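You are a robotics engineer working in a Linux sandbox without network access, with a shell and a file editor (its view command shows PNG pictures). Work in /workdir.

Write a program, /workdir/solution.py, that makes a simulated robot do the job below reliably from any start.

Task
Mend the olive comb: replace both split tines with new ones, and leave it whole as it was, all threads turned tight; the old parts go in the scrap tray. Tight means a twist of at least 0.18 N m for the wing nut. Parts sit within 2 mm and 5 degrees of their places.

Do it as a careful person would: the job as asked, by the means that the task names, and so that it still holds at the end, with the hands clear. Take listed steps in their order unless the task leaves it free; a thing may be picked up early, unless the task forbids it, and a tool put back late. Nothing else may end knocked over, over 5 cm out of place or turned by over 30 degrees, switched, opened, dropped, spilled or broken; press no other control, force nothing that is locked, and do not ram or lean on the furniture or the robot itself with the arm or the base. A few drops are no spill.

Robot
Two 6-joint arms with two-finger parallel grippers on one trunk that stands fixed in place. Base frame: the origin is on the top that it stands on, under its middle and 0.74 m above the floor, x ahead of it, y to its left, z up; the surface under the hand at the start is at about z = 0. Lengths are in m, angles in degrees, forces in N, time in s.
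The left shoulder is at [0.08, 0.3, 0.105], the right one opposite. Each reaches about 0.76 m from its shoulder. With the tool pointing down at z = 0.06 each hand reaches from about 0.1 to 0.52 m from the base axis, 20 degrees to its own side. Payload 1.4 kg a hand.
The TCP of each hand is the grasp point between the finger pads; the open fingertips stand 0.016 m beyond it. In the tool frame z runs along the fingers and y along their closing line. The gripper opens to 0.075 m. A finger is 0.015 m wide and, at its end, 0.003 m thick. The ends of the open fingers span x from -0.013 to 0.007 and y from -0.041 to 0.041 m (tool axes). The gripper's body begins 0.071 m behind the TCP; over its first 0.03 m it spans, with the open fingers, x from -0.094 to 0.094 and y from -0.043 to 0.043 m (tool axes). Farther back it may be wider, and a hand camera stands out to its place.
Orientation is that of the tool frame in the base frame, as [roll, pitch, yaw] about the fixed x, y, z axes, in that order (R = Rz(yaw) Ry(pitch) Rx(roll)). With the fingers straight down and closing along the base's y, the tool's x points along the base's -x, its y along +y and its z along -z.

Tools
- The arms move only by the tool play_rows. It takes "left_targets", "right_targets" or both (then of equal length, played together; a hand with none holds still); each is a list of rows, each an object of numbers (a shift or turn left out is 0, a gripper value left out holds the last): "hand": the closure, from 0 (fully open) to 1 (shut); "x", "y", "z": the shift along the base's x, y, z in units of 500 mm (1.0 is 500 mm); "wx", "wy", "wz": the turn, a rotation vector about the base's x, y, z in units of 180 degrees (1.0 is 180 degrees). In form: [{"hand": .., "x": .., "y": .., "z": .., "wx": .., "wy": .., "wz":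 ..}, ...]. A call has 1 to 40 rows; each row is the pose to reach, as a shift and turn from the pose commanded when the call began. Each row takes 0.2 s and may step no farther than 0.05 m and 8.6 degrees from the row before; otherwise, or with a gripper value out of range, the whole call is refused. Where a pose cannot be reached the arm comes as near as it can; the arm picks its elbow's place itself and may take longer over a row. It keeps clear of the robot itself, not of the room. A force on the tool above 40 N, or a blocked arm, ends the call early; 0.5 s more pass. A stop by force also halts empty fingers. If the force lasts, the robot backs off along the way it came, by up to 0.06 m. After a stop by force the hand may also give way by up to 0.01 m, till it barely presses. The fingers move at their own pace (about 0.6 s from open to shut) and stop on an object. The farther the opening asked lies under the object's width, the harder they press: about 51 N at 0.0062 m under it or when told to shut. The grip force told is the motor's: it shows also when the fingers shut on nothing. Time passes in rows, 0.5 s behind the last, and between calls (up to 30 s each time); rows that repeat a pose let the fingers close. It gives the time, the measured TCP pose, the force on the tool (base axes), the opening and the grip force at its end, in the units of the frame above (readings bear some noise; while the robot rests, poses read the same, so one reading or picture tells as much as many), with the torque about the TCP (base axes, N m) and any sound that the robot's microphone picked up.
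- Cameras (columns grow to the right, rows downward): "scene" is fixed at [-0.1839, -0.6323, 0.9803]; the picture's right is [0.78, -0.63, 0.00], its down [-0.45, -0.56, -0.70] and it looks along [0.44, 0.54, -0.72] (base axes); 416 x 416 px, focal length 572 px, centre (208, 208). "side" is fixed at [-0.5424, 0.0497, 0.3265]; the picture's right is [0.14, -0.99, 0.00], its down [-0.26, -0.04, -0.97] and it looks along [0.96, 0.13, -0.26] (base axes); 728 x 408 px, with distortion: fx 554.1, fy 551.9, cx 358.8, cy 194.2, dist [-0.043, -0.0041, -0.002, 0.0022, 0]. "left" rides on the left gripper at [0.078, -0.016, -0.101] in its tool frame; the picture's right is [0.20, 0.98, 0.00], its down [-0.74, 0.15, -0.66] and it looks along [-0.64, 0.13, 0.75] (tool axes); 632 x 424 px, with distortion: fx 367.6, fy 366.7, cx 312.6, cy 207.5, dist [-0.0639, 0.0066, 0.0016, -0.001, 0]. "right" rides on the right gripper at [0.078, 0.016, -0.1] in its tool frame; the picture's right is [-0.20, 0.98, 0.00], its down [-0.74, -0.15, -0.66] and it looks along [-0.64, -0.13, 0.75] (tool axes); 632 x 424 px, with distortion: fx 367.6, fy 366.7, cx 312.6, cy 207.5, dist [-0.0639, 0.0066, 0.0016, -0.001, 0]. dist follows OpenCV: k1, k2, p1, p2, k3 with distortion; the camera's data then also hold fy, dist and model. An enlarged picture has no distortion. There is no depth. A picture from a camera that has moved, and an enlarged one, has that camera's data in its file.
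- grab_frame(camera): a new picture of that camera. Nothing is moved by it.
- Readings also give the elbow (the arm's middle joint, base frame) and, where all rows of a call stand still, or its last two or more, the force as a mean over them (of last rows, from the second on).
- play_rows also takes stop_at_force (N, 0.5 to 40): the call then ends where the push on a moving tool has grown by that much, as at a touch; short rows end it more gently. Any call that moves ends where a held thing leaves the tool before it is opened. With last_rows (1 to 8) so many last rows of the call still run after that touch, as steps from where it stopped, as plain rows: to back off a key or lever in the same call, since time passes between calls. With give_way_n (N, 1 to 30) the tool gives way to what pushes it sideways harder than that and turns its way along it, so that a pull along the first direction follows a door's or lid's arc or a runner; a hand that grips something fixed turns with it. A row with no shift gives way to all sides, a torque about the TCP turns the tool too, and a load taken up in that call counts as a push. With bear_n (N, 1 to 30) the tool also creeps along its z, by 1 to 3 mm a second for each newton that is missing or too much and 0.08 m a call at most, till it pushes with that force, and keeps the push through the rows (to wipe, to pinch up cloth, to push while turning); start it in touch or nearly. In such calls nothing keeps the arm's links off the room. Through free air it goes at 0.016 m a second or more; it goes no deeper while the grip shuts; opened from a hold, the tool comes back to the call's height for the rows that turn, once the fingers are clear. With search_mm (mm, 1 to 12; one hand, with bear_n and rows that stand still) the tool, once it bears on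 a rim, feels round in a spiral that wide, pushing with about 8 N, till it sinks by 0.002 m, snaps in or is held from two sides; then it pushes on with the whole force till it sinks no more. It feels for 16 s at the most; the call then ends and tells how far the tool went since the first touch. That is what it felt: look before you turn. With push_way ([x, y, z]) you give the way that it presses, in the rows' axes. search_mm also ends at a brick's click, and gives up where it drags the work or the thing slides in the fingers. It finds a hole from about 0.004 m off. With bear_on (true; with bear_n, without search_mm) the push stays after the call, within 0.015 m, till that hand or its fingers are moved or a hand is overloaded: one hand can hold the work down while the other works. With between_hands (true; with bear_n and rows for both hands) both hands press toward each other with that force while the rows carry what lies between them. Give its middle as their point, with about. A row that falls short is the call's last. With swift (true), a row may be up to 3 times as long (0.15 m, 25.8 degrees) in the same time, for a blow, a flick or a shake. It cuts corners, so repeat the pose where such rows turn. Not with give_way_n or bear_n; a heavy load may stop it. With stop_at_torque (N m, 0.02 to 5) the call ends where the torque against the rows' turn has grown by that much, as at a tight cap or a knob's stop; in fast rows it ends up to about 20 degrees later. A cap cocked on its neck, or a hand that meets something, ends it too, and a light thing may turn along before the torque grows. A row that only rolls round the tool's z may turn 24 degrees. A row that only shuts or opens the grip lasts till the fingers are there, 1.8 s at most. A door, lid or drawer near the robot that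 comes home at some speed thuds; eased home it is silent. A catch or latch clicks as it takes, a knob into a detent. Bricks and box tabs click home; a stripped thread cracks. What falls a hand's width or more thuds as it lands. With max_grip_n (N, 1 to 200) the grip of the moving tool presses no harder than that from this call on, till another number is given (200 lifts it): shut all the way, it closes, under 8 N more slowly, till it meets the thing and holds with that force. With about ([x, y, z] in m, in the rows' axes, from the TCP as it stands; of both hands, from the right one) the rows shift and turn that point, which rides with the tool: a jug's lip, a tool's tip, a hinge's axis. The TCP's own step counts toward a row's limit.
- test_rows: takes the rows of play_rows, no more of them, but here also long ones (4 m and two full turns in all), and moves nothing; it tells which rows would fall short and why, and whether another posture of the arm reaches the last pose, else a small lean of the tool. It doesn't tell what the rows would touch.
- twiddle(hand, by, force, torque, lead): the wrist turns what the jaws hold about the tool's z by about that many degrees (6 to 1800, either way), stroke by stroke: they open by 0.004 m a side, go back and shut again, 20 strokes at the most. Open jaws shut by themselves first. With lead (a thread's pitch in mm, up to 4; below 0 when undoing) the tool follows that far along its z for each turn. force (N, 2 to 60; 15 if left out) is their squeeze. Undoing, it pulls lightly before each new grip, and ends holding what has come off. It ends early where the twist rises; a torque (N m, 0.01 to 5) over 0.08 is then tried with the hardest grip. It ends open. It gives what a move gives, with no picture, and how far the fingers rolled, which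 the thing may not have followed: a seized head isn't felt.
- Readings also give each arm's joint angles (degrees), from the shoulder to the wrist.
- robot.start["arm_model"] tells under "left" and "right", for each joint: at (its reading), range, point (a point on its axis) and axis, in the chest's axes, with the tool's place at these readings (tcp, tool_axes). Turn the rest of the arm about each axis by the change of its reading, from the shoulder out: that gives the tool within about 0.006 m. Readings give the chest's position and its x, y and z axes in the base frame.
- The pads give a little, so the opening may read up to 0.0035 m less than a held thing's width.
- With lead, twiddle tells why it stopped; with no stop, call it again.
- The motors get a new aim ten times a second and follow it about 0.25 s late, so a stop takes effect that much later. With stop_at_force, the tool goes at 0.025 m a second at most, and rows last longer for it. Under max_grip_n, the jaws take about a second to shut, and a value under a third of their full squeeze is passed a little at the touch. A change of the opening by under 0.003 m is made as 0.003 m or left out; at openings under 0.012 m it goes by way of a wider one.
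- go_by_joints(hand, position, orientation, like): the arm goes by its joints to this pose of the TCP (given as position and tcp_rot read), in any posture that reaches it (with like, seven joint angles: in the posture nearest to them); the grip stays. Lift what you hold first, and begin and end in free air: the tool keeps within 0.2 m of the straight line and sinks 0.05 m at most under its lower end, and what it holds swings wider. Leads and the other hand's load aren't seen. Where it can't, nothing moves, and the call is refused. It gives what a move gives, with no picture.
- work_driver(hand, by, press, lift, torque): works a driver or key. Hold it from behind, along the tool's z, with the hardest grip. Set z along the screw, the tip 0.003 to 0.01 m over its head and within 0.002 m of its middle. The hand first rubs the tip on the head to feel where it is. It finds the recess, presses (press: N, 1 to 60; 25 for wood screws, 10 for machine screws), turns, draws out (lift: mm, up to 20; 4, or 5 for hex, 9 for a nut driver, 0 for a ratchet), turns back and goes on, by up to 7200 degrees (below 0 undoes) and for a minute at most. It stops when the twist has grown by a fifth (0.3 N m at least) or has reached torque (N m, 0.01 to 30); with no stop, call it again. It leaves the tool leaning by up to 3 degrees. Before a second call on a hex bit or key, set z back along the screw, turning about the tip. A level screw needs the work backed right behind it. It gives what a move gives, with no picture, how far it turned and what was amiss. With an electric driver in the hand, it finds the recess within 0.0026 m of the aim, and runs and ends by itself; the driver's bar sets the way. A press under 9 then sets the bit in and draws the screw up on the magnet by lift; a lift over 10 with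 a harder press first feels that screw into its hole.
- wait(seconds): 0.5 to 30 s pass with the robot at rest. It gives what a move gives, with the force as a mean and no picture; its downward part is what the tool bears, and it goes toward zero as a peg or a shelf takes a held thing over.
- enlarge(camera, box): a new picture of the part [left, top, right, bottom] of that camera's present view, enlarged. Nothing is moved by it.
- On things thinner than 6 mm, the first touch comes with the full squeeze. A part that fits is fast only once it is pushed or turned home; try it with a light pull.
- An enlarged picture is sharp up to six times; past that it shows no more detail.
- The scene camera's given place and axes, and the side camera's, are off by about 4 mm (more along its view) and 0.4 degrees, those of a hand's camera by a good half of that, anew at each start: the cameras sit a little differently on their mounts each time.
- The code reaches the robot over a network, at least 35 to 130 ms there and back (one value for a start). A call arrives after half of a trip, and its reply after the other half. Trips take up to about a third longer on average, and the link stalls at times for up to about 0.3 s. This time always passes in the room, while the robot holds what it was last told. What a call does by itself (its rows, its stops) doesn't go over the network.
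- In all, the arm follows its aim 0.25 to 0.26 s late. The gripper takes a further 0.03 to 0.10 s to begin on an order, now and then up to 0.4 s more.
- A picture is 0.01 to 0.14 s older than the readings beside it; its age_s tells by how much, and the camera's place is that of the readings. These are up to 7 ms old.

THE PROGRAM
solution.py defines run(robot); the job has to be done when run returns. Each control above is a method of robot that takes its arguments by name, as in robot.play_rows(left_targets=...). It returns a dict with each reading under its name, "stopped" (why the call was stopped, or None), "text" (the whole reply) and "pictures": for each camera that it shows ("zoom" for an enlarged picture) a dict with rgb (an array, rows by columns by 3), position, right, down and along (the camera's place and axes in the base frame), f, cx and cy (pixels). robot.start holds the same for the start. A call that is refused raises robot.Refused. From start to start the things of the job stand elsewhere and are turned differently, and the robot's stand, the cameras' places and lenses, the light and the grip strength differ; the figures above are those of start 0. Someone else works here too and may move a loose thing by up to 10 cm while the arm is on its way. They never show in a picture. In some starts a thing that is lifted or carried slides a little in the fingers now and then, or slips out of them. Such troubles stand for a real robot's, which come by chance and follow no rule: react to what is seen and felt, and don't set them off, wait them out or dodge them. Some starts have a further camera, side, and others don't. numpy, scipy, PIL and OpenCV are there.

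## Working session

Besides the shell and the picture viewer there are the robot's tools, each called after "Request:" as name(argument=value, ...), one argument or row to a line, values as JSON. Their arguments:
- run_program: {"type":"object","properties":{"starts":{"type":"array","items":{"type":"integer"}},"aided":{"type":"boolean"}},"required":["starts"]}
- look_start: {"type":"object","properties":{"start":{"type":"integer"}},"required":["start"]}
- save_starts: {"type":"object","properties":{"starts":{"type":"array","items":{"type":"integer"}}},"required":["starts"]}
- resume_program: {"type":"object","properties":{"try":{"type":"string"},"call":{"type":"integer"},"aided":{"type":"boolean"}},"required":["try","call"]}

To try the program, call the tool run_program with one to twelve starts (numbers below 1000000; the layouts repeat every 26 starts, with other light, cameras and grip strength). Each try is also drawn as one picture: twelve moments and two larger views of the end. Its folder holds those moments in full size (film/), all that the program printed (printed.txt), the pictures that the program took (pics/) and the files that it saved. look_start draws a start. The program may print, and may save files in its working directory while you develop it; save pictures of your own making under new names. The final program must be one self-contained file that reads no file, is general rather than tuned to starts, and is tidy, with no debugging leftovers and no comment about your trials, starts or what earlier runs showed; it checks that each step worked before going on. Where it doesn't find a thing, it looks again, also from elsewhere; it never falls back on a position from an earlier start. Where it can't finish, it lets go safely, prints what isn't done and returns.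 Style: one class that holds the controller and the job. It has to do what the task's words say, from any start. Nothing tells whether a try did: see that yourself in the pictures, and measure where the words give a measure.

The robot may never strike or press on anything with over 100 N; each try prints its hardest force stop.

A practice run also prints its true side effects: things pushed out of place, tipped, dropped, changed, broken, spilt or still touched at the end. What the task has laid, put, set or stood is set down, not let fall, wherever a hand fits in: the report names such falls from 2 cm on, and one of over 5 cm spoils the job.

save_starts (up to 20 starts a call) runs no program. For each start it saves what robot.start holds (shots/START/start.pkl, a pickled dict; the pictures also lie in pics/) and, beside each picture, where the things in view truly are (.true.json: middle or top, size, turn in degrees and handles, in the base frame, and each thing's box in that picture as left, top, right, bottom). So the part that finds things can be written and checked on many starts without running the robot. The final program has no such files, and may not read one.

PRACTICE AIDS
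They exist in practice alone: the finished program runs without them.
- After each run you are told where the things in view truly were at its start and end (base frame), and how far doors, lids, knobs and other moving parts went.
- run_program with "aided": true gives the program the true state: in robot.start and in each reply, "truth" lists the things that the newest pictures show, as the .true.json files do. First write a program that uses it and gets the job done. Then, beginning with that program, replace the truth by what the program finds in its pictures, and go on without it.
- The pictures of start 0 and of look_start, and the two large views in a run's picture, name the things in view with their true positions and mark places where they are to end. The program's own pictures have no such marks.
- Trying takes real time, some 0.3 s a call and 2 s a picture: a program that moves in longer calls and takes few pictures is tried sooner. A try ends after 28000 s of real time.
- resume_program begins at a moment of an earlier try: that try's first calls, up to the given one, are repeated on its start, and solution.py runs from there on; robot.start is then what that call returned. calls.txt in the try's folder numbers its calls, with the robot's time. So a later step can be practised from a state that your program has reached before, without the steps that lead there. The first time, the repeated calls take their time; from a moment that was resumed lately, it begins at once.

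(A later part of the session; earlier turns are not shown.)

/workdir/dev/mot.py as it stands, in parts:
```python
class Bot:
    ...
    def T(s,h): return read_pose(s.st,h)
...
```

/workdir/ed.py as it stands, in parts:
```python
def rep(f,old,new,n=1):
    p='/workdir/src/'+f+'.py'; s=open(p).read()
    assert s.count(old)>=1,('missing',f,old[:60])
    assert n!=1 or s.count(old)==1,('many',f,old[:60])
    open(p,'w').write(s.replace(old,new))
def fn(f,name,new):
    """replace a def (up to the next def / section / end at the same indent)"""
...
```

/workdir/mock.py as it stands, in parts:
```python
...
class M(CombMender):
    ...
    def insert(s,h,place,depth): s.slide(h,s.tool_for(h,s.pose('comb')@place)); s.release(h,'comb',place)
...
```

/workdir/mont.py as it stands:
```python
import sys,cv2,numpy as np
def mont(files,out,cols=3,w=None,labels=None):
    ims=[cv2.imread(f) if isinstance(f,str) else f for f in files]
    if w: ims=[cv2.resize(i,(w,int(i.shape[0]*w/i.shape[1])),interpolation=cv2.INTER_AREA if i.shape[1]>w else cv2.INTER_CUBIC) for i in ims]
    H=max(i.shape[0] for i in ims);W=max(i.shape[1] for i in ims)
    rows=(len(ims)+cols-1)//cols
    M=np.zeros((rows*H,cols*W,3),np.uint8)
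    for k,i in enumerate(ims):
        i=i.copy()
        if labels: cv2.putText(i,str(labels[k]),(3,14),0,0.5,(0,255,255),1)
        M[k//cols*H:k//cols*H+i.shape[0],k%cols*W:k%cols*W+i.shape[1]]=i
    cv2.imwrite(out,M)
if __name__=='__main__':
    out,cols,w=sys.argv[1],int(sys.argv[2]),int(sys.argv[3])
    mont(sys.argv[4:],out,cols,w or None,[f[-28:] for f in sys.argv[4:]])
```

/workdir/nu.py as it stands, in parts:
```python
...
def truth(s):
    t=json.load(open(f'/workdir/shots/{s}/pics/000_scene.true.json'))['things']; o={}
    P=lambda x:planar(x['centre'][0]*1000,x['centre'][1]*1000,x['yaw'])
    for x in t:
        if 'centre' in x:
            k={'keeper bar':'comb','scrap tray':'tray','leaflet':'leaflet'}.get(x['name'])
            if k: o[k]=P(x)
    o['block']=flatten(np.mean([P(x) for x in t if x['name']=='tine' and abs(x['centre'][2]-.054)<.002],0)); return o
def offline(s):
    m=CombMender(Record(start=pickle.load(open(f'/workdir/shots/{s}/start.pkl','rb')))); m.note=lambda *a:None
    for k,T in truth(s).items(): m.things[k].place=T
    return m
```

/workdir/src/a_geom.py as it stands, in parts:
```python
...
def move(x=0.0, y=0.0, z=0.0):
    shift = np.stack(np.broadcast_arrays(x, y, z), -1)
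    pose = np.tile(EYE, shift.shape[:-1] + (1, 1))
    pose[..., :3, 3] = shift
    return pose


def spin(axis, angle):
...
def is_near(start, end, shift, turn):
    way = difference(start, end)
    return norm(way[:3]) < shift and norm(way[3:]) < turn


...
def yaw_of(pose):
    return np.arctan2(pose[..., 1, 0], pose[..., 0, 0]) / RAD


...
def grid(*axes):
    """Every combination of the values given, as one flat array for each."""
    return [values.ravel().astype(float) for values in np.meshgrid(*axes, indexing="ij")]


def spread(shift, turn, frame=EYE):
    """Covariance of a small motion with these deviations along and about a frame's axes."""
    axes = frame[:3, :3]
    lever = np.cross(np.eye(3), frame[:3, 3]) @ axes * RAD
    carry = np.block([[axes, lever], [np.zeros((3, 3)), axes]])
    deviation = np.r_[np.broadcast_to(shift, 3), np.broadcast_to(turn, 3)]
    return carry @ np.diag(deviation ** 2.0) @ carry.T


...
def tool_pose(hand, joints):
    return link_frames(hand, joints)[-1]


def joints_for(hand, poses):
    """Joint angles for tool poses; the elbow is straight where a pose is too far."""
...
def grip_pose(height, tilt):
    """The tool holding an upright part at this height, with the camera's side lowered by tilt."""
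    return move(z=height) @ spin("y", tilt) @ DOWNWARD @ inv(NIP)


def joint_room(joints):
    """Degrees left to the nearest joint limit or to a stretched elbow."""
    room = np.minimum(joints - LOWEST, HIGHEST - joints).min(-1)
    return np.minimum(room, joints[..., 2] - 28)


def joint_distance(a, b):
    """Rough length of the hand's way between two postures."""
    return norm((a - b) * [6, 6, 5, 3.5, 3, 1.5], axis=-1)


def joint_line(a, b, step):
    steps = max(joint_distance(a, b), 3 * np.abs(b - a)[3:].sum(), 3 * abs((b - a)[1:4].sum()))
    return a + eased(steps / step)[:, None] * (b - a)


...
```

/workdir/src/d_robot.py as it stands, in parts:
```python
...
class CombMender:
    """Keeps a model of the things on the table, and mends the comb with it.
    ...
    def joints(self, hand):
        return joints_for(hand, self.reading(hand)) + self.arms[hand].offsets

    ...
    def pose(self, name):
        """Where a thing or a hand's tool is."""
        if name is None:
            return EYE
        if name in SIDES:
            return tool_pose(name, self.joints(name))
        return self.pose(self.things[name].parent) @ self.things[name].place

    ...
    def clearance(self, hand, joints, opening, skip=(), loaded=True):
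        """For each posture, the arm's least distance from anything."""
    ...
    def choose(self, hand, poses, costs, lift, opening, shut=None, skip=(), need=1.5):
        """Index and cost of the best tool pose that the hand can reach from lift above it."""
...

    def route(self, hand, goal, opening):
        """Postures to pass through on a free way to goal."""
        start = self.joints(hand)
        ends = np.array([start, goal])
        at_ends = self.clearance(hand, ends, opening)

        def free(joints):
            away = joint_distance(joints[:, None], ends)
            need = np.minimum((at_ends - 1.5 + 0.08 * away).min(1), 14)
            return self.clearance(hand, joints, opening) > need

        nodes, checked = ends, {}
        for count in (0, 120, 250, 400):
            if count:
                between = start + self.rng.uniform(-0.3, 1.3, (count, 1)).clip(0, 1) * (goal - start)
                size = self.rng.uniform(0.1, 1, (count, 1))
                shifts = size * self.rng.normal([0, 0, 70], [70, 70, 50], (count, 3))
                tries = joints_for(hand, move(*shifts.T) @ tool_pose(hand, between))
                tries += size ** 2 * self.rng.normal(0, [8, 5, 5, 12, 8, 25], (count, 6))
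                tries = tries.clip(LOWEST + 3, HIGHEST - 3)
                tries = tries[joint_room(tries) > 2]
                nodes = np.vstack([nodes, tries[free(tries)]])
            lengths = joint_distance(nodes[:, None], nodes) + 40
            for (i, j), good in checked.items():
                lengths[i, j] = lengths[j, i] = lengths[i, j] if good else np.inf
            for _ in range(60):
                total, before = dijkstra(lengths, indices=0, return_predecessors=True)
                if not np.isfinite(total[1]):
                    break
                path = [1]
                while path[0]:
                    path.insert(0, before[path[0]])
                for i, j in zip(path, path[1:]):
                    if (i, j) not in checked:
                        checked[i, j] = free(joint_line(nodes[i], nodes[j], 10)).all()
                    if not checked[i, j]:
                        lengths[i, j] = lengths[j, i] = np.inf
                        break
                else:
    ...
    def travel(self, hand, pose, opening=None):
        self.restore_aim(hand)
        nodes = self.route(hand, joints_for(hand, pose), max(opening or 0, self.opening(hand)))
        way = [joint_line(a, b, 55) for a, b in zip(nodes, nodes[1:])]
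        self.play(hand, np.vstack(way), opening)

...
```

```bash
cd /workdir && sed -n 270,510p src/f_job.py; cat mock.py nu.py ed.py
```

```text
            return True
        self.slide(hand, pose, 6)
        self.things[name].parent, self.things[name].place = "comb", place
        self.things["comb"].place = self.level("comb")
        return False

    def tighten(self, hand, name, start, angle):
        """Turn a gripped nut in short steps, pressing the comb down; tells whether it got tight."""
        self.play(hand, joints_for(hand, np.array([start] * 3)), press=[7, 14, 20])
        turned, strained, tight = 0, [], False
        while turned > angle and not tight:
            twist = self.state[hand + "_ft_torque"][2]
            step = max(-16 if twist < 0.15 else -6, angle - turned)
            way = self.screw(name, turned + np.array([0.5, 1]) * step) @ start
            self.play(hand, joints_for(hand, way), press=20)
            turned, twist = turned + step, self.state[hand + "_ft_torque"][2]
            strained = strained + [twist] if twist > 0.2 else []
            self.note("tighten %.0f" % turned, twist, difference(self.arms[hand].aim, self.reading(hand)).round(1), self.state[hand + "_ft_force"])  # DEV
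            tight = twist > 0.36 or len(strained) > 7
        motion = self.screw(name, turned)
        end = self.screw(name, turned + (4 if strained else 0)) @ start
        self.play(hand, joints_for(hand, np.array([end] * 3)), press=[20, 10, 0])
        self.attach(name, "comb", motion @ self.pose(name))
        away = self.way_back(name, end, angle)
        self.play(hand, joints_for(hand, away[:4] if tight else away), NUT_OPENING)
        if tight and np.mean(strained[-3:]) < 0.26:
            raise RuntimeError(f"the comb turns with the {name}")
        return tight

    def still_fits(self, name, plan):
        merits = self.stroke_merits(plan.hand, name, self.things[name].place[0, 3], plan.tilt)
        return merits[DIRECTIONS == plan.middle][0] > -1

    def undo(self, name):
        """Turn a nut off its stud; it ends in the hand."""
        plan = None
        for _ in range(20):
            if not plan or not self.still_fits(name, plan):
                plan = self.prepare_strokes(name, self.things[name].place[0, 3])
            start, angle = self.grip_nut(name, plan, 1)
            height = self.things[name].place[2, 3] + angle * PITCH / 360
            end = self.turn(plan.hand, name, start, angle, let_go=height < THREAD_END - 0.9)
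            if height >= THREAD_END - 0.9:
                if self.comes_off(plan.hand, name, end):
                    return self.slide(plan.hand, move(z=NUT_LIFT - 7) @ end)
                self.play(plan.hand, joints_for(plan.hand, self.way_back(name, end, angle)), NUT_OPENING)
        raise RuntimeError(f"the {name} does not come off")

    def start_thread(self, name, x):
        """Set a nut on its stud and turn it until the thread holds it."""
        plan = self.prepare_strokes(name, x)
        spot = flatten(self.pose("comb")) @ move(x, 0, THREAD_END)
        spot = spot @ spin("z", plan.middle + 90 - yaw_of(spot))
        hand = self.pick(name, "comb", (spot[None], np.zeros(1)), [plan.hand], [plan.grip])
        for _ in range(4):
            place = move(x, 0, THREAD_END) @ spin("z", plan.middle + 90 - yaw_of(self.pose("comb")))
            self.approach(hand, "comb", place, NUT_LIFT - 8)
            start = self.tool_for(hand, self.pose("comb") @ place)
            self.slide(hand, move(z=6) @ start, 8)
            self.nudge(hand, move(z=3.5) @ start)
            self.settle(hand, move(z=3.5) @ start, 0.8)
            self.note("before thread", difference(self.pose(hand), move(z=3.5) @ start).round(1))  # DEV
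            aim = self.arms[hand].aim
            self.send(hand, line(aim, move(z=-7) @ aim, 4))
            self.note("on stud", difference(self.pose(hand), start).round(1))  # DEV
            self.things[name].parent, self.things[name].place = "comb", place
            end = self.turn(hand, name, start, -184)
            if not self.comes_off(hand, name, end):
                return self.play(hand, joints_for(hand, self.way_back(name, end, -1)), NUT_OPENING)
            self.slide(hand, move(z=NUT_LIFT - 7) @ end)
        raise RuntimeError(f"the {name} does not take its thread")

    def do_up(self, name):
        plan = None
        for _ in range(20):
            if not plan or not self.still_fits(name, plan):
                plan = self.prepare_strokes(name, self.things[name].place[0, 3])
            start, angle = self.grip_nut(name, plan, -1)
            if self.things[name].place[2, 3] + angle * PITCH / 360 > NUT_SEAT + 0.5:
                self.turn(plan.hand, name, start, angle, let_go=True)
            elif self.tighten(plan.hand, name, start, angle):
                return
        raise RuntimeError(f"the {name} does not get tight")

    # ---- sliding the comb

    def plan_slide(self, goal):
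        """The hand and the grip on the comb's head with which it can be slid to goal, if any."""
        way = line(self.level("comb"), goal, 25, 12)
        filling = self.shape("comb").spheres[::7]
        if self.gaps(apply(way, filling[:, :3]), filling[:, 3], self.family("comb")).min() < 8:
            return None
        x, yaw, tilt = grid([-110, 110], [0, 180], [0, 15, 30])
        grips, best = move(x) @ spin("z", yaw) @ grip_pose(16, tilt), Record(cost=np.inf)
        for hand in SIDES:
            joints = joints_for(hand, np.vstack([way, move(z=[55]) @ goal])[:, None] @ grips)
            costs = np.where(joint_room(joints).min(0) > 2, 0 if self.arms[hand].calibrated else 5, np.inf)
            for index in np.flatnonzero(np.isfinite(costs)):
                if self.clearance(hand, joints[:, index], 62, self.family("comb")).min() < 4:
                    costs[index] = np.inf
            index, cost = self.choose(hand, self.level("comb") @ grips, costs, 55, 62)
            if cost < best.cost:
                best = Record(cost=cost, hand=hand, grip=grips[index])
        return best if np.isfinite(best.cost) else None

    def slide_comb(self, goal):
        plan = self.plan_slide(goal)
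        if not plan:
            raise RuntimeError("no way to slide the comb")
        hand = plan.hand
        self.take_up(hand)
        self.slide(hand, self.approach(hand, "comb", plan.grip, 55, 62))
        self.grip(hand, 0)
        if not 44 < self.opening(hand) < 51:
            raise RuntimeError("the fingers did not close rightly on the comb")
        way = line(self.level("comb"), goal, 8, 3) @ inv(self.level("comb")) @ self.pose("comb")
        self.play(hand, joints_for(hand, move(z=1) @ way @ plan.grip))
        self.things["comb"].place = way[-1]
        self.grip(hand, 62)
        self.slide(hand, move(z=55) @ self.pose(hand))
        self.see(hand, "comb")

    def make_room(self, works):
        """Slide the comb by as little as makes this test of the model come out true."""
        comb, here = self.things["comb"], self.level("comb")
        shifts = self.rng.normal(0, [1, 1, 0.4], (400, 3))
        shifts *= (np.geomspace(15, 180, 400) / norm(shifts * [1, 1, 2.5], axis=1))[:, None]
        before, table = comb.place, self.table_outline()
        for x, y, yaw in shifts:
            comb.place = goal = move(x, y) @ here @ spin("z", yaw)
            good = (table.find_simplex(apply(goal, [(-80, 0, 0), (80, 0, 0)])[:, :2]) >= 0).all() and works()
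            comb.place = before
            if good and self.plan_slide(goal):
                self.note("slide comb by", np.round([x, y, yaw]))  # DEV
                return self.slide_comb(goal)

    def comb_is_handy(self, least):
        """Whether the nuts can be turned with this much room and the bar can be lifted."""
        if not all(self.plan_strokes(name, x, least) for name, x in zip(NUTS, STUD_PLACES)):
            return False
        handling = HANDLING["bar"]
        takes = (self.level("bar") @ handling.turns[:, None] @ handling.grips).reshape(-1, 4, 4)
        return any(self.choose(hand, takes, np.zeros(len(takes)), 90, handling.opening,
                               skip=["bar", *NUTS])[1] < 8 for hand in SIDES)

    # ---- the job

    def survey(self):
        self.find("leaflet", "comb", "block", "tray")
        self.home = self.level("comb")
        plans = [self.plan_strokes(name, x) for name, x in zip(NUTS, STUD_PLACES)]
        hands = [plan.hand for plan in plans if plan] + ["left" if self.home[1, 3] > 0 else "right"]
        self.take_up(hands[0])
        worst = sorted(self.orange, key=lambda name: np.mean(self.orange[name]))
        self.note("orange", [(name, len(v), round(float(np.mean(v)), 2)) for name, v in self.orange.items()])  # DEV
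        self.split = {name: self.things[name].place[0, 3] for name in worst[:2]}
        for name in self.split:
            self.things[name].kind = "split"

    def set_comb_to_hand(self):
        if not self.comb_is_handy(0.5):
            self.make_room(lambda: self.comb_is_handy(2))

    def lay_aside(self, name):
        if self.things[name].kind == "nut" and self.things[name].parent == "comb":
            self.undo(name)
        hand = self.pick(name, None, self.table_spots(name))
        self.lay_down(hand, None, self.table_spots(name))

    def scrap(self, name):
        spots = self.tray_spots(6000)
        if self.things[name].parent not in SIDES and not self.plan_carry(name, "tray", spots):
            spots = self.tray_spots(60000)
        self.lay_down(self.pick(name, "tray", spots), "tray", spots)

    def fit(self, name, x, z, depth):
        hand = self.pick(name, "comb", self.comb_spots(name, x, z))
        self.insert(hand, self.bring(hand, "comb", self.comb_spots(name, x, z)), depth)

    def fit_nut(self, name, x):
        if self.things[name].parent != "comb":
            self.start_thread(name, x)
        self.do_up(name)

    def return_comb(self):
        if not is_near(self.home @ move(58), self.level("comb") @ move(58), 35, 20):
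            self.slide_comb(self.home)

    def steps(self):
        """The job as its steps in order: what each is called, and the call that does it."""
        yield "find the parts", self.survey
        yield "set the comb within reach", self.set_comb_to_hand
        for name in (*NUTS, "bar"):
            yield f"take off the {name}", self.lay_aside, name
        for name in self.split:
            yield f"scrap split {name}", self.scrap, name
        for name, x in zip(SPARES, self.split.values()):
            yield f"fit the {name}", self.fit, name, x, TINE_SEAT, PEG
        yield "fit the bar", self.fit, "bar", 0, BAR_SEAT, STUD_TOP - BAR_SEAT
        for name, x in zip(NUTS, STUD_PLACES):
            yield f"fit and tighten the {name}", self.fit_nut, name, x
        yield "put the comb back in its place", self.return_comb

    def recover(self):
        """Get the hands free after a mishap, and find what has gone astray."""
        raise RuntimeError("stop")

    def insist(self, step, *arguments):
        for tries_left in range(6, -1, -1):
            try:
                return step(*arguments)
            except (RuntimeError, self.robot.Refused) as trouble:
                print(f"Trouble: {trouble}")
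                if not tries_left:
                    raise
                self.recover()

    def mend(self):
        for title, *call in self.steps():
            if self.checkpoint(title):  # DEV
                continue  # DEV
            try:
                self.insist(*call)
            except (RuntimeError, self.robot.Refused):
                print(f"Not done: {title}, and all that follows.")
                break
        else:
            print("The comb is mended.")
        for hand in SIDES:
            self.park(hand)


def run(robot):
    CombMender(robot).mend()
from nu import *
import traceback
class Fake:
    class Refused(Exception): pass
    def __init__(s,st):
        s.start=pickle.load(open(f'/workdir/shots/{st}/start.pkl','rb')); s.st=dict(s.start); s.t=0; s.cmd={}; s.worst=(99,)
    def set(s,h,T):
        s.cmd[h]=T; s.st=dict(s.st); s.st[h+'_position']=T[:3,3]/1000; s.st[h+'_tcp_rot']=Rotation.from_matrix(T[:3,:3]).as_euler('xyz',True); s.st.update(stopped=None,text='',time_s=s.t)
    def go_by_joints(s,hand,position,orientation,like): s.t+=1; s.set(hand,s.m.reading(hand)); return s.st
    def play_rows(s,swift=False,**k):
        (key,rows),=k.items(); h=key.split('_')[0]; C=s.cmd[h]; P=[C]
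        for r in rows:
            T=from_vector([0,0,0,r['wx']*180,r['wy']*180,r['wz']*180])@C; T[:3,3]=C[:3,3]+500*np.array([r['x'],r['y'],r['z']]); d=difference(P[-1],T); P.append(T)
            if norm(d[:3])>(150 if swift else 50) or norm(d[3:])>(25.8 if swift else 8.6): raise Exception('step too long %s'%d)
            if 'hand' in r: s.st[h+'_gripper_width']=(1-r['hand'])*.075 or s.shut
        q=joints_for(h,np.array(P[1:])); room=joint_room(q).min()
        if room<-1.2: print('   LIMIT',s.m.title,room.round(1),q[joint_room(q).argmin()])
        s.t+=.2*len(rows)+.6; s.set(h,P[-1]); return s.st
class M(CombMender):
    def note(s,*a):
        if a[0] in('slide comb by',): s.out.append('slide%s'%a[1])
        if a[0]=='strokes': s.out.append('%s%d:%s'%(a[2][0],a[3],a[5][6:]))
        if a[0]=='pick': s.out.append('%s/%s'%(a[2][0],a[3].split()[3]))
        if V: print('  ',*a)
    def checkpoint(s,t): s.title=t
    def find(s,*n):
        for k,T in truth(s.n).items(): s.things[k].place=T
    def calibrate(s,h):
        av=[]
        for i in range(5): s.travel(h,s.viewpoint(h,apply(s.pose('comb'),[0,0,40]),av),75); av.append(s.joints(h))
        s.arms[h].calibrated=True; s.orange={'tine 2':[0],'tine 5':[0],'tine 1':[1]}; s.leaflet_doubt=8
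    def see(s,h,n): pass
    def see_held(s,h): pass
    def see_nut(s,v,n): pass
    def close_on(s,h,n): s.robot.shut=np.mean(HANDLING[s.things[n].kind].widths)/1000+.001; s.grip(h,0)
    def slide_comb(s,g): s.robot.shut=.047; CombMender.slide_comb(s,g)
    def comes_off(s,h,n,p):
        if s.things[n].place[2,3]>49.5: s.attach(n,h,s.pose(n)); s.slide(h,move(z=11)@p); return True
    def tighten(s,h,n,st,a):
        s.turn(h,n,st,a,True); return s.things[n].place[2,3]<42
    def insert(s,h,place,depth): s.slide(h,s.tool_for(h,s.pose('comb')@place)); s.release(h,'comb',place)
    def recover(s):
        s.nr+=1
        if V: traceback.print_exc()
        if s.nr>2: raise RuntimeError('stop')
V='v' in sys.argv
for n in ([int(a) for a in sys.argv[1:] if a!='v'] or range(26)):
    r=Fake(n); m=r.m=M(r); m.n=n; m.out=[]; m.nr=0; t0=time.time(); m.mend()
    print(n,*m.out,'sim %.0f cpu %.0f'%(r.t,time.time()-t0),flush=True)
import pickle,json,time,sys
exec(''.join(open('/workdir/src/%s.py'%f).read() for f in('a_geom','b_shapes','c_vision','d_robot','e_sight','f_job')))
from mont import mont
np.set_printoptions(precision=2,suppress=True,linewidth=200)
def paint(view,scale=1):
    im=cv2.resize(np.clip(view.image[...,::-1],0,255).astype(np.uint8),None,fx=scale,fy=scale)
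    for P,w in getattr(view,'marks',[]):
        for p,t in zip(((P+.5)*scale-.5)*16,w): cv2.circle(im,(int(p[0]),int(p[1])),14,(255,255,0) if t>.4 else (255,0,255),-1,cv2.LINE_AA,4)
    return im
def wire(im,view,solids,T,col=(0,0,255),scale=1):
    for s in solids:
        for a,b in zip(s.starts,s.ends): cv2.line(im,*[tuple((project(view,apply(inv(view.pose)@T,p))*scale).astype(int).tolist()) for p in(a,b)],col,1,cv2.LINE_AA)
def truth(s):
    t=json.load(open(f'/workdir/shots/{s}/pics/000_scene.true.json'))['things']; o={}
    P=lambda x:planar(x['centre'][0]*1000,x['centre'][1]*1000,x['yaw'])
    for x in t:
        if 'centre' in x:
            k={'keeper bar':'comb','scrap tray':'tray','leaflet':'leaflet'}.get(x['name'])
            if k: o[k]=P(x)
    o['block']=flatten(np.mean([P(x) for x in t if x['name']=='tine' and abs(x['centre'][2]-.054)<.002],0)); return o
def offline(s):
    m=CombMender(Record(start=pickle.load(open(f'/workdir/shots/{s}/start.pkl','rb')))); m.note=lambda *a:None
    for k,T in truth(s).items(): m.things[k].place=T
    return m
def rep(f,old,new,n=1):
    p='/workdir/src/'+f+'.py'; s=open(p).read()
    assert s.count(old)>=1,('missing',f,old[:60])
    assert n!=1 or s.count(old)==1,('many',f,old[:60])
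    open(p,'w').write(s.replace(old,new))
def fn(f,name,new):
    """replace a def (up to the next def / section / end at the same indent)"""
    import re
    p='/workdir/src/'+f+'.py'; s=open(p).read()
    m=re.search(r'^( *)def '+name+r'\(',s,re.M); assert m,('missing',f,name)
    ind=m.group(1); e=re.compile(r'\n+(?=^ {0,%d}[^ \n)])'%len(ind),re.M).search(s,m.end())
    end=e.start() if e else len(s.rstrip('\n'))
    a=m.start()
    if not new.strip(): s=s[:a].rstrip('\n')+s[end:]
    else: s=s[:a]+new.strip('\n')+s[end:]
    open(p,'w').write(s)
```

```bash
cd /workdir && cat > t8.py <<'E'
from nu import *
m=offline(24)
for hand in SIDES:
    swings, reaches = grid(np.arange(-60, 81, 20), [210, 250])
    poses = (move(60, 300 * SIDES[hand]) @ spin("z", swings * SIDES[hand]) @ move(reaches) @ spin("z", 180) @ grip_pose(175, 15))
    q=joints_for(hand,poses)
    print(np.c_[swings,reaches,q,joint_room(q),m.clearance(hand,q,75)])
    print(m.joints(hand), m.pose(hand))
E
OMP_NUM_THREADS=1 python3 t8.py
```

```text
[[-60.   210.   -60.   -16.2  103.88  77.33   0.    -0.     9.17  30.  ]
 [-60.   250.   -60.    -7.81  97.37  75.44   0.    -0.    11.06  30.  ]
 [-40.   210.   -40.   -16.2  103.88  77.33   0.     0.     9.17  30.  ]
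 [-40.   250.   -40.    -7.81  97.37  75.44   0.     0.    11.06  30.  ]
 [-20.   210.   -20.   -16.2  103.88  77.33   0.    -0.     9.17  30.  ]
 [-20.   250.   -20.    -7.81  97.37  75.44   0.    -0.    11.06  30.  ]
 [  0.   210.     0.   -16.2  103.88  77.33   0.     0.     9.17  30.  ]
 [  0.   250.     0.    -7.81  97.37  75.44   0.     0.    11.06  30.  ]
 [ 20.   210.    20.   -16.2  103.88  77.33   0.    -0.     9.17  30.  ]
 [ 20.   250.    20.    -7.81  97.37  75.44   0.    -0.    11.06  30.  ]
 [ 40.   210.    40.   -16.2  103.88  77.33   0.     0.     9.17  30.  ]
 [ 40.   250.    40.    -7.81  97.37  75.44   0.     0.    11.06  30.  ]
 [ 60.   210.    60.   -16.2  103.88  77.33   0.    -0.     9.17  30.  ]
 [ 60.   250.    60.    -7.81  97.37  75.44   0.     0.    11.06  30.  ]
 [ 80.   210.    80.   -16.2  103.88  77.33   0.     0.     9.17  30.  ]
 [ 80.   250.    80.    -7.81  97.37  75.44   0.    -0.    11.06  30.  ]]
[-0.53 25.17 76.04 79.58 -0.51 -0.43] [[ -1.     0.    -0.01 396.9 ]
 [  0.     1.    -0.01 295.1 ]
 [  0.01  -0.01  -1.   115.5 ]
 [  0.     0.     0.     1.  ]]
[[ -60.    210.     60.    -16.2   103.88   77.33    0.     -0.      9.17  -34.3 ]
 [ -60.    250.     60.     -7.81   97.37   75.44    0.     -0.     11.06    2.55]
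 [ -40.    210.     40.    -16.2   103.88   77.33    0.      0.      9.17  -27.02]
 [ -40.    250.     40.     -7.81   97.37   75.44    0.      0.     11.06    4.71]
 [ -20.    210.     20.    -16.2   103.88   77.33    0.      0.      9.17  -14.3 ]
 [ -20.    250.     20.     -7.81   97.37   75.44    0.     -0.     11.06    8.46]
 [   0.    210.      0.    -16.2   103.88   77.33    0.      0.      9.17  -11.27]
 [   0.    250.      0.     -7.81   97.37   75.44    0.      0.     11.06  -16.84]
 [  20.    210.    -20.    -16.2   103.88   77.33    0.     -0.      9.17  -99.06]
 [  20.    250.    -20.     -7.81   97.37   75.44    0.     -0.     11.06 -117.84]
 [  40.    210.    -40.    -16.2   103.88   77.33    0.      0.      9.17 -171.81]
 [  40.    250.    -40.     -7.81   97.37   75.44    0.      0.     11.06 -201.53]
 [  60.    210.    -60.    -16.2   103.88   77.33    0.      0.      9.17 -220.72]
 [  60.    250.    -60.     -7.81   97.37   75.44    0.     -0.     11.06 -257.81]
 [  80.    210.    -80.    -16.2   103.88   77.33    0.     -0.      9.17 -239.91]
 [  80.    250.    -80.     -7.81   97.37   75.44    0.      0.     11.06 -279.89]]
[11.79 25.8  74.09 81.87  0.37 11.88] [[  -1.      0.     -0.03  387.  ]
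 [   0.      1.      0.   -221.4 ]
 [   0.03   -0.     -1.    120.9 ]
 [   0.      0.      0.      1.  ]]
```

```bash
cd /workdir && cat mont.py; cat > t8.py <<'E'
from nu import *
ims=[]
for s in range(26):
    im=cv2.imread(f'shots/{s}/pics/000_scene.png'); cv2.putText(im,str(s),(5,25),0,.9,(0,0,255),2); ims.append(im)
    t=truth(s); print(s,*['%s(%.0f,%.0f,%.0f)'%(k,T[0,3],T[1,3],yaw_of(T)) for k,T in sorted(t.items())])
ims+= [ims[0]*0]*2
cv2.imwrite('v/all.png',cv2.resize(np.vstack([np.hstack(ims[i:i+7]) for i in range(0,28,7)]),None,fx=.68,fy=.68,interpolation=cv2.INTER_AREA))
E
OMP_NUM_THREADS=1 python3 t8.py
```

```text
import sys,cv2,numpy as np
def mont(files,out,cols=3,w=None,labels=None):
    ims=[cv2.imread(f) if isinstance(f,str) else f for f in files]
    if w: ims=[cv2.resize(i,(w,int(i.shape[0]*w/i.shape[1])),interpolation=cv2.INTER_AREA if i.shape[1]>w else cv2.INTER_CUBIC) for i in ims]
    H=max(i.shape[0] for i in ims);W=max(i.shape[1] for i in ims)
    rows=(len(ims)+cols-1)//cols
    M=np.zeros((rows*H,cols*W,3),np.uint8)
    for k,i in enumerate(ims):
        i=i.copy()
        if labels: cv2.putText(i,str(labels[k]),(3,14),0,0.5,(0,255,255),1)
        M[k//cols*H:k//cols*H+i.shape[0],k%cols*W:k%cols*W+i.shape[1]]=i
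    cv2.imwrite(out,M)
if __name__=='__main__':
    out,cols,w=sys.argv[1],int(sys.argv[2]),int(sys.argv[3])
    mont(sys.argv[4:],out,cols,w or None,[f[-28:] for f in sys.argv[4:]])
0 block(576,400,-135) comb(385,295,-140) leaflet(505,54,-150) tray(163,-101,-162)
1 block(225,290,-90) comb(255,92,-128) leaflet(526,-59,-94) tray(240,-379,-72)
2 block(275,140,-90) comb(420,55,-94) leaflet(598,-147,-96) tray(193,-506,-97)
3 block(506,328,-135) comb(375,143,-159) leaflet(545,-81,-130) tray(142,-107,-134)
4 block(275,240,-90) comb(332,60,-93) leaflet(554,-53,-102) tray(350,-386,-85)
5 block(541,364,-135) comb(293,173,-167) leaflet(608,15,-133) tray(266,-130,-143)
6 block(160,-25,0) comb(349,-30,-21) leaflet(584,258,2) tray(717,-124,1)
7 block(225,590,-90) comb(265,288,-120) leaflet(526,344,-93) tray(193,-39,-91)
8 block(576,400,-135) comb(415,139,-154) leaflet(609,44,-141) tray(195,-143,-129)
9 block(576,400,-135) comb(374,189,-164) leaflet(684,36,-137) tray(208,-138,-173)
10 block(576,400,-135) comb(442,246,-160) leaflet(526,-47,-138) tray(178,-53,-98)
11 block(275,240,-90) comb(226,59,-74) leaflet(609,-10,-91) tray(324,-366,-59)
12 block(576,400,-135) comb(442,279,-162) leaflet(639,31,-132) tray(270,-64,-104)
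13 block(576,400,-135) comb(358,286,-112) leaflet(515,-32,-122) tray(134,53,-138)
14 block(260,-25,0) comb(391,113,-9) leaflet(569,288,-5) tray(746,-133,30)
15 block(260,-25,0) comb(265,-135,-19) leaflet(641,298,3) tray(562,35,105)
16 block(96,82,-45) comb(289,-96,-12) leaflet(554,66,-45) tray(478,-424,-42)
17 block(541,364,-135) comb(363,230,-172) leaflet(595,72,-139) tray(204,-190,-152)
18 block(576,400,-135) comb(252,326,-61) leaflet(497,-68,-136) tray(157,-80,-109)
19 block(275,240,-90) comb(206,31,-55) leaflet(527,23,-79) tray(289,-360,-74)
20 block(275,240,-90) comb(295,54,-89) leaflet(542,-64,-95) tray(225,-416,-115)
21 block(225,590,-90) comb(247,347,-81) leaflet(510,438,-98) tray(232,-18,-120)
22 block(576,400,-135) comb(323,161,-178) leaflet(593,39,-142) tray(178,-125,-136)
23 block(275,240,-90) comb(221,49,-38) leaflet(558,-52,-93) tray(296,-385,-82)
24 block(576,400,-135) comb(284,251,-101) leaflet(587,87,-122) tray(203,-137,-136)
25 block(576,400,-135) comb(390,257,-169) leaflet(541,-21,-138) tray(168,-94,-149)
```

View /workdir/v/all.png

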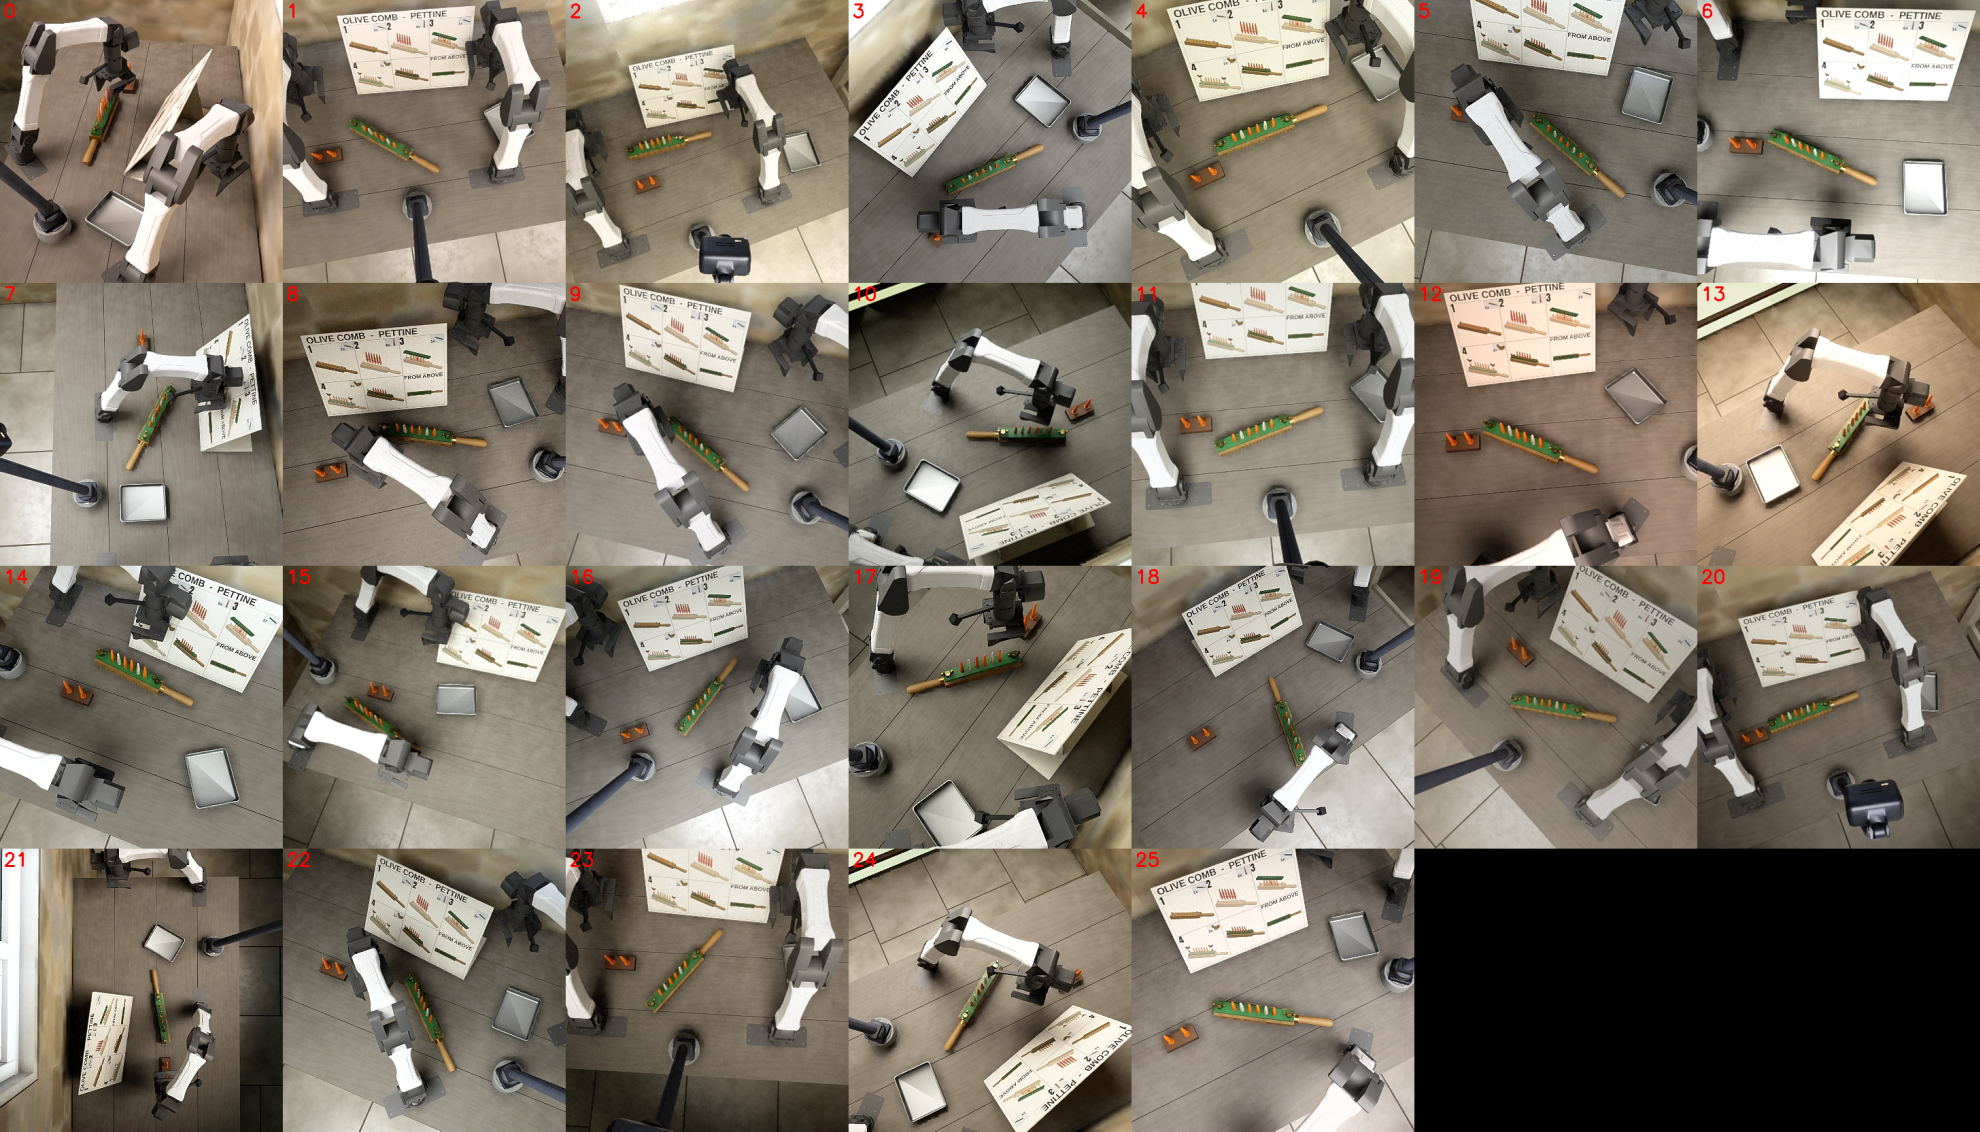

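```bash
cd /workdir && cat > e1.py <<'E'
from ed import *
fn('d_robot','park','''
    def park(self, hand, swing=50):
        """Fold the arm up, turned outward by about swing, if there is room for that."""
        swings, reaches = grid(np.arange(-60, 81, 10), [215, 250, 285])
        poses = (move(60, 300 * SIDES[hand]) @ spin("z", swings * SIDES[hand]) @ move(reaches)
                 @ spin("z", 180) @ grip_pose(170, 15))
        costs = np.abs(swings - swing) / 15 + reaches / 50
        index, _ = self.choose(hand, poses, costs, 0, WIDEST, need=6)
        if index is not None and not is_near(self.pose(hand), poses[index], 20, 10):
            self.travel(hand, poses[index])
        self.arms[hand].parked = True
''')
E
python3 e1.py; OMP_NUM_THREADS=1 timeout 500 python3 mock.py 24 v 2>&1 | tail -40
```

```text
Traceback (most recent call last):
  File "<string>", line 1731, in insist
  File "<string>", line 1698, in fit
  File "<string>", line 1372, in bring
  File "<string>", line 1329, in approach
  File "<string>", line 983, in travel
  File "<string>", line 938, in route
RuntimeError: no free way for the left arm
Traceback (most recent call last):
  File "<string>", line 1731, in insist
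  File "<string>", line 1698, in fit
  File "<string>", line 1372, in bring
  File "<string>", line 1329, in approach
  File "<string>", line 983, in travel
  File "<string>", line 938, in route
RuntimeError: no free way for the left arm
Traceback (most recent call last):
  File "<string>", line 1731, in insist
  File "<string>", line 1698, in fit
  File "<string>", line 1372, in bring
  File "<string>", line 1329, in approach
  File "<string>", line 983, in travel
  File "<string>", line 938, in route
RuntimeError: no free way for the left arm
   orange [('tine 2', 1, 0.0), ('tine 5', 1, 0.0), ('tine 1', 1, 1.0)]
   strokes first nut left 18 -168.0 least 3.4
   strokes second nut left 18 144.0 least 3.2
   pick bar left cost 11.6 rank 0
   pick tine 2 left cost 9.9 rank 3
   pick tine 5 left cost 10.3 rank 2
   pick first spare left cost 8.0 rank 4
Trouble: no free way for the left arm
Trouble: no free way for the left arm
Trouble: no free way for the left arm
Not done: fit the first spare, and all that follows.
24 l18:3.4 l18:3.2 l/0 l/3 l/2 l/4 sim 328 cpu 20
```

```bash
cd /workdir && python3 - <<'E'
s=open('mock.py').read()
s=s.replace("    def recover(s):","""    def route(s,h,g,o):
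        try: return CombMender.route(s,h,g,o)
        except RuntimeError:
            e=np.array([s.joints(h),g]); print('   ROUTE',s.title,e,s.clearance(h,e,o),s.clearance(h,e,o,(),False),tool_pose(h,e)[:,:3,3],o); pickle.dump((s.things,s.arms,s.state,h,g,o),open('/tmp/route.pkl','wb')); raise
    def recover(s):""")
s=s.replace("if V: traceback.print_exc()","if V: print(traceback.format_exc()[-0:].count('line'))")
open('mock.py','w').write(s)
E
OMP_NUM_THREADS=1 timeout 500 python3 mock.py 24 2>&1 | tail -12
```

```text
 [289.79 280.78 129.3 ]] 11.5
Trouble: no free way for the left arm
   ROUTE fit the first spare [[  18.28   46.31   44.31   60.64  -28.52   40.67]
 [ -22.88   -5.48  111.49   83.79   38.98 -105.35]] [30.   11.53] [30.   23.17] [[589.46 417.81 123.62]
 [289.79 280.78 129.3 ]] 11.5
Trouble: no free way for the left arm
   ROUTE fit the first spare [[  18.28   46.31   44.31   60.64  -28.52   40.67]
 [ -22.88   -5.48  111.49   83.79   38.98 -105.35]] [30.   11.53] [30.   23.17] [[589.46 417.81 123.62]
 [289.79 280.78 129.3 ]] 11.5
Trouble: no free way for the left arm
Not done: fit the first spare, and all that follows.
24 l18:3.4 l18:3.2 l/0 l/3 l/2 l/4 sim 328 cpu 19
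```

```bash
cd /workdir && cat > t8.py <<'E'
from nu import *
m=offline(24)
m.things,m.arms,m.state,h,g,o=pickle.load(open('/tmp/route.pkl','rb')); m.leaflet_doubt=8
L=joint_line(m.joints(h),g,20)
print(np.c_[tool_pose(h,L)[:,:3,3],m.clearance(h,L,o),m.clearance(h,L,o,(),False)])
E
OMP_NUM_THREADS=1 python3 t8.py
```

```text
[[585.48 412.52 123.57  27.13  30.  ]
 [577.31 402.09 123.61  12.39  20.12]
 [568.9  391.89 123.81  -2.23  11.5 ]
 [560.28 381.93 124.14  -5.81   8.71]
 [551.48 372.24 124.59   3.86   8.44]
 [542.52 362.83 125.12  16.49  18.1 ]
 [533.43 353.74 125.73  28.4   28.4 ]
 [524.22 344.97 126.38  30.    30.  ]
 [514.92 336.55 127.06  30.    30.  ]
 [505.56 328.49 127.75  30.    30.  ]
 [496.15 320.81 128.43  30.    30.  ]
 [486.7  313.54 129.08  30.    30.  ]
 [477.24 306.68 129.68  30.    30.  ]
 [467.79 300.25 130.23  30.    30.  ]
 [458.35 294.27 130.72  30.    30.  ]
 [448.94 288.75 131.12  30.    30.  ]
 [439.59 283.7  131.45  30.    30.  ]
 [430.3  279.13 131.69  30.    30.  ]
 [421.09 275.06 131.84  30.    30.  ]
 [411.97 271.49 131.91  30.    30.  ]
 [402.97 268.42 131.89  30.    30.  ]
 [394.09 265.86 131.79  30.    30.  ]
 [385.35 263.81 131.63  30.    30.  ]
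 [376.78 262.27 131.4   30.    30.  ]
 [368.38 261.23 131.13  30.    30.  ]
 [360.18 260.69 130.82  30.    30.  ]
 [352.18 260.64 130.49  30.    30.  ]
 [344.42 261.06 130.16  30.    30.  ]
 [336.9  261.95 129.83  30.    30.  ]
 [329.63 263.27 129.53  23.76  30.  ]
 [322.65 265.01 129.27  17.51  27.88]
 [315.96 267.14 129.07  11.84  23.01]
 [309.57 269.64 128.95   7.3   19.69]
 [303.5  272.47 128.91   5.14  18.49]
 [297.76 275.6  128.98   6.46  19.51]
 [292.36 279.   129.16   9.81  21.76]
 [289.79 280.78 129.3   11.53  23.17]]
```

```bash
cd /workdir && cat > e1.py <<'E'
from ed import *
fn('d_robot','route','''
    def route(self, hand, goal, opening):
        """Postures to pass through on a free way to goal."""
        start = self.joints(hand)
        nodes = ends = np.array([start, goal])
        at_ends = self.clearance(hand, ends, opening)

        def free(joints):
            away = joint_distance(joints[:, None], ends)
            need = np.minimum((at_ends - 1.5 + 0.08 * away).min(1), 14)
            return self.clearance(hand, joints, opening) > need

        @lru_cache(None)
        def linked(i, j):
            return free(joint_line(nodes[i], nodes[j], 10)).all()

        for count in (0, 150, 300, 500):
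            if count:
                between = start + self.rng.uniform(-0.3, 1.3, (count, 1)).clip(0, 1) * (goal - start)
                size = self.rng.uniform(0.1, 1, (count, 1))
                shifts = size * self.rng.normal([0, 0, 70], [70, 70, 50], (count, 3))
                tries = joints_for(hand, move(*shifts.T) @ tool_pose(hand, between))
                tries += size ** 2 * self.rng.normal(0, [8, 5, 5, 12, 8, 25], (count, 6))
                tries = tries.clip(LOWEST + 3, HIGHEST - 3)
                tries = tries[joint_room(tries) > 2]
                nodes = np.vstack([nodes, tries[free(tries)]])
            path = shortest_path(joint_distance(nodes[:, None], nodes) ** 1.6 + 200, linked)
            if path:
                return nodes[path]
        raise RuntimeError(f"no free way for the {hand} arm")
''')
rep('a_geom','''def spread(shift''','''def shortest_path(lengths, linked):
    """Nodes on a way from node 0 to node 1, testing only the links that it would use."""
    for _ in range(70):
        totals, before = dijkstra(lengths, indices=0, return_predecessors=True)
        if not np.isfinite(totals[1]):
            break
        path = [1]
        while path[0]:
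            path.insert(0, before[path[0]])
        blocked = [(i, j) for i, j in zip(path, path[1:]) if not linked(i, j)]
        if not blocked:
            short = [0]
            while short[-1] != 1:
                short.append(next(j for j in path[::-1] if linked(short[-1], j)))
            return short
        for i, j in blocked:
            lengths[i, j] = lengths[j, i] = np.inf
    return None


def spread(shift''')
E
python3 e1.py; (OMP_NUM_THREADS=1 timeout 560 python3 mock.py 24 0 1 2 3 4 5 6 7 8 9 10 11 > /tmp/m1.txt 2>&1 &) ; OMP_NUM_THREADS=1 timeout 560 python3 mock.py 12 13 14 15 16 17 18 19 20 21 22 23 25 > /tmp/m2.txt 2>&1; sleep 5; cat /tmp/m1.txt /tmp/m2.txt | grep -v "^The comb" | uniq | cut -c1-220
```

```text
24 l18:3.4 l18:3.2 l/0 l/2 l/2 l/4 l/3 l/0 l18:3.4 l/0 l18:3.4 l18:3.2 l/0 l18:3.2 sim 618 cpu 13
0 l6:6.5 l18:3.4 l/0 l/4 l/3 l/4 l/3 l/0 l6:6.5 l/0 l6:6.5 l18:3.4 l/0 l18:3.4 sim 609 cpu 12
Trouble: no way to carry the second nut
Not done: fit and tighten the second nut, and all that follows.
1 l18:3.2 l18:3.4 l/0 r/3 r/3 l/0 l/1 l/0 l18:3.2 l/0 l18:3.2 r18:3.7 r18:3.7 r18:3.7 sim 504 cpu 14
Trouble: no way to put the second nut in place
Not done: take off the second nut, and all that follows.
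2 l18:3.4 r18:0.8 sim 272 cpu 4
3 l6:4.4 l18:3.3 l/0 l/4 l/3 l/1 l/1 l/0 l6:4.4 l/0 l6:4.4 l18:3.3 l/0 l18:3.3 sim 600 cpu 11
4 l18:3.3 l6:3.2 l/0 r/4 r/3 l/1 l/1 l/0 l18:3.3 l/0 l18:3.3 l6:3.2 l/0 l6:3.2 sim 630 cpu 12
5 slide[  8. -10.   3.] l0:5.8 l18:3.4 l/0 l/4 l/5 l/3 l/1 l/0 l0:5.8 l/0 l0:5.8 l18:3.4 l/0 l18:3.4 sim 614 cpu 11
Trouble: no way to carry the bar
Not done: take off the bar, and all that follows.
6 slide[  1. -29.   3.] r18:3.3 r6:2.2 sim 278 cpu 54
Trouble: no way to carry the bar
7 slide[ 9. -7.  6.] l6:2.5 l18:3.3 l/0 l/4 l/1 l/1 l/1 l/0 l6:2.5 l/0 l6:2.5 l18:3.3 l/0 l18:3.3 sim 616 cpu 24
8 slide[-23.  -3.   3.] l6:2.6 l18:3.4 l/0 l/4 l/5 l/4 l/3 l/0 l6:2.6 l/0 l6:2.6 l18:3.4 l/0 l18:3.4 sim 613 cpu 13
12 slide[-33. -10.   5.] l6:2.1 l18:2.4 l/0 l/4 l/5 l/4 l/3 l/0 l6:2.1 l/0 l6:2.1 l18:2.4 l/0 l18:2.4 sim 615 cpu 11
13 l18:3.4 l18:3.2 l/0 l/4 l/1 l/4 l/3 l/0 l18:3.4 l/0 l18:3.4 l18:3.2 l/0 l18:3.2 sim 601 cpu 13
Trouble: no way to carry the tine 2
Trouble: no way to carry the tine 5
Not done: scrap split tine 5, and all that follows.
14 slide[-24.  -1.  18.] l18:3.3 l6:2.2 l/0 r/3 sim 318 cpu 51
15 r18:3.2 r6:4.0 r/0 r/2 r/0 r/1 r/1 r/0 r18:3.2 r/0 r18:3.2 r6:4.0 r/0 r6:4.0 sim 614 cpu 14
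16 l18:3.3 r6:4.4 r/0 r/4 r/4 r/1 r/1 r/0 l18:3.3 l/0 l18:3.3 r6:4.4 r/0 r6:4.4 sim 627 cpu 12
17 l6:7.1 l18:2.6 l/0 l/3 l/2 l/3 l/1 l/0 l6:7.1 l/0 l6:7.1 l18:2.6 l/0 l18:2.6 sim 606 cpu 11
Trouble: the left camera cannot be brought to look
Not done: find the parts, and all that follows.
18 sim 14 cpu 2
Trouble: no way to put the first nut in place
Not done: take off the first nut, and all that follows.
19 r18:2.2 sim 128 cpu 3
20 l18:3.4 l6:5.4 l/0 r/4 r/3 l/1 l/1 l/0 l18:3.4 l/0 l18:3.4 l6:5.4 l/0 l6:5.4 sim 630 cpu 13
Trouble: the left camera cannot be brought to look
Not done: find the parts, and all that follows.
21 sim 6 cpu 2
22 l6:7.1 l18:2.2 l/0 l/3 l/2 l/4 l/3 l/0 l6:7.1 l/0 l6:7.1 l18:2.2 l/0 l18:2.2 sim 608 cpu 11
23 l18:0.8 l6:7.4 l/0 r/4 r/1 l/1 l/1 r/0 l18:0.8 l/0 l18:0.8 l6:7.4 l/0 l6:7.4 sim 632 cpu 16
25 l6:4.4 l18:3.6 l/0 l/4 l/3 l/4 l/3 l/0 l6:4.4 l/0 l6:4.4 l18:3.6 l/0 l18:3.6 sim 606 cpu 9
```

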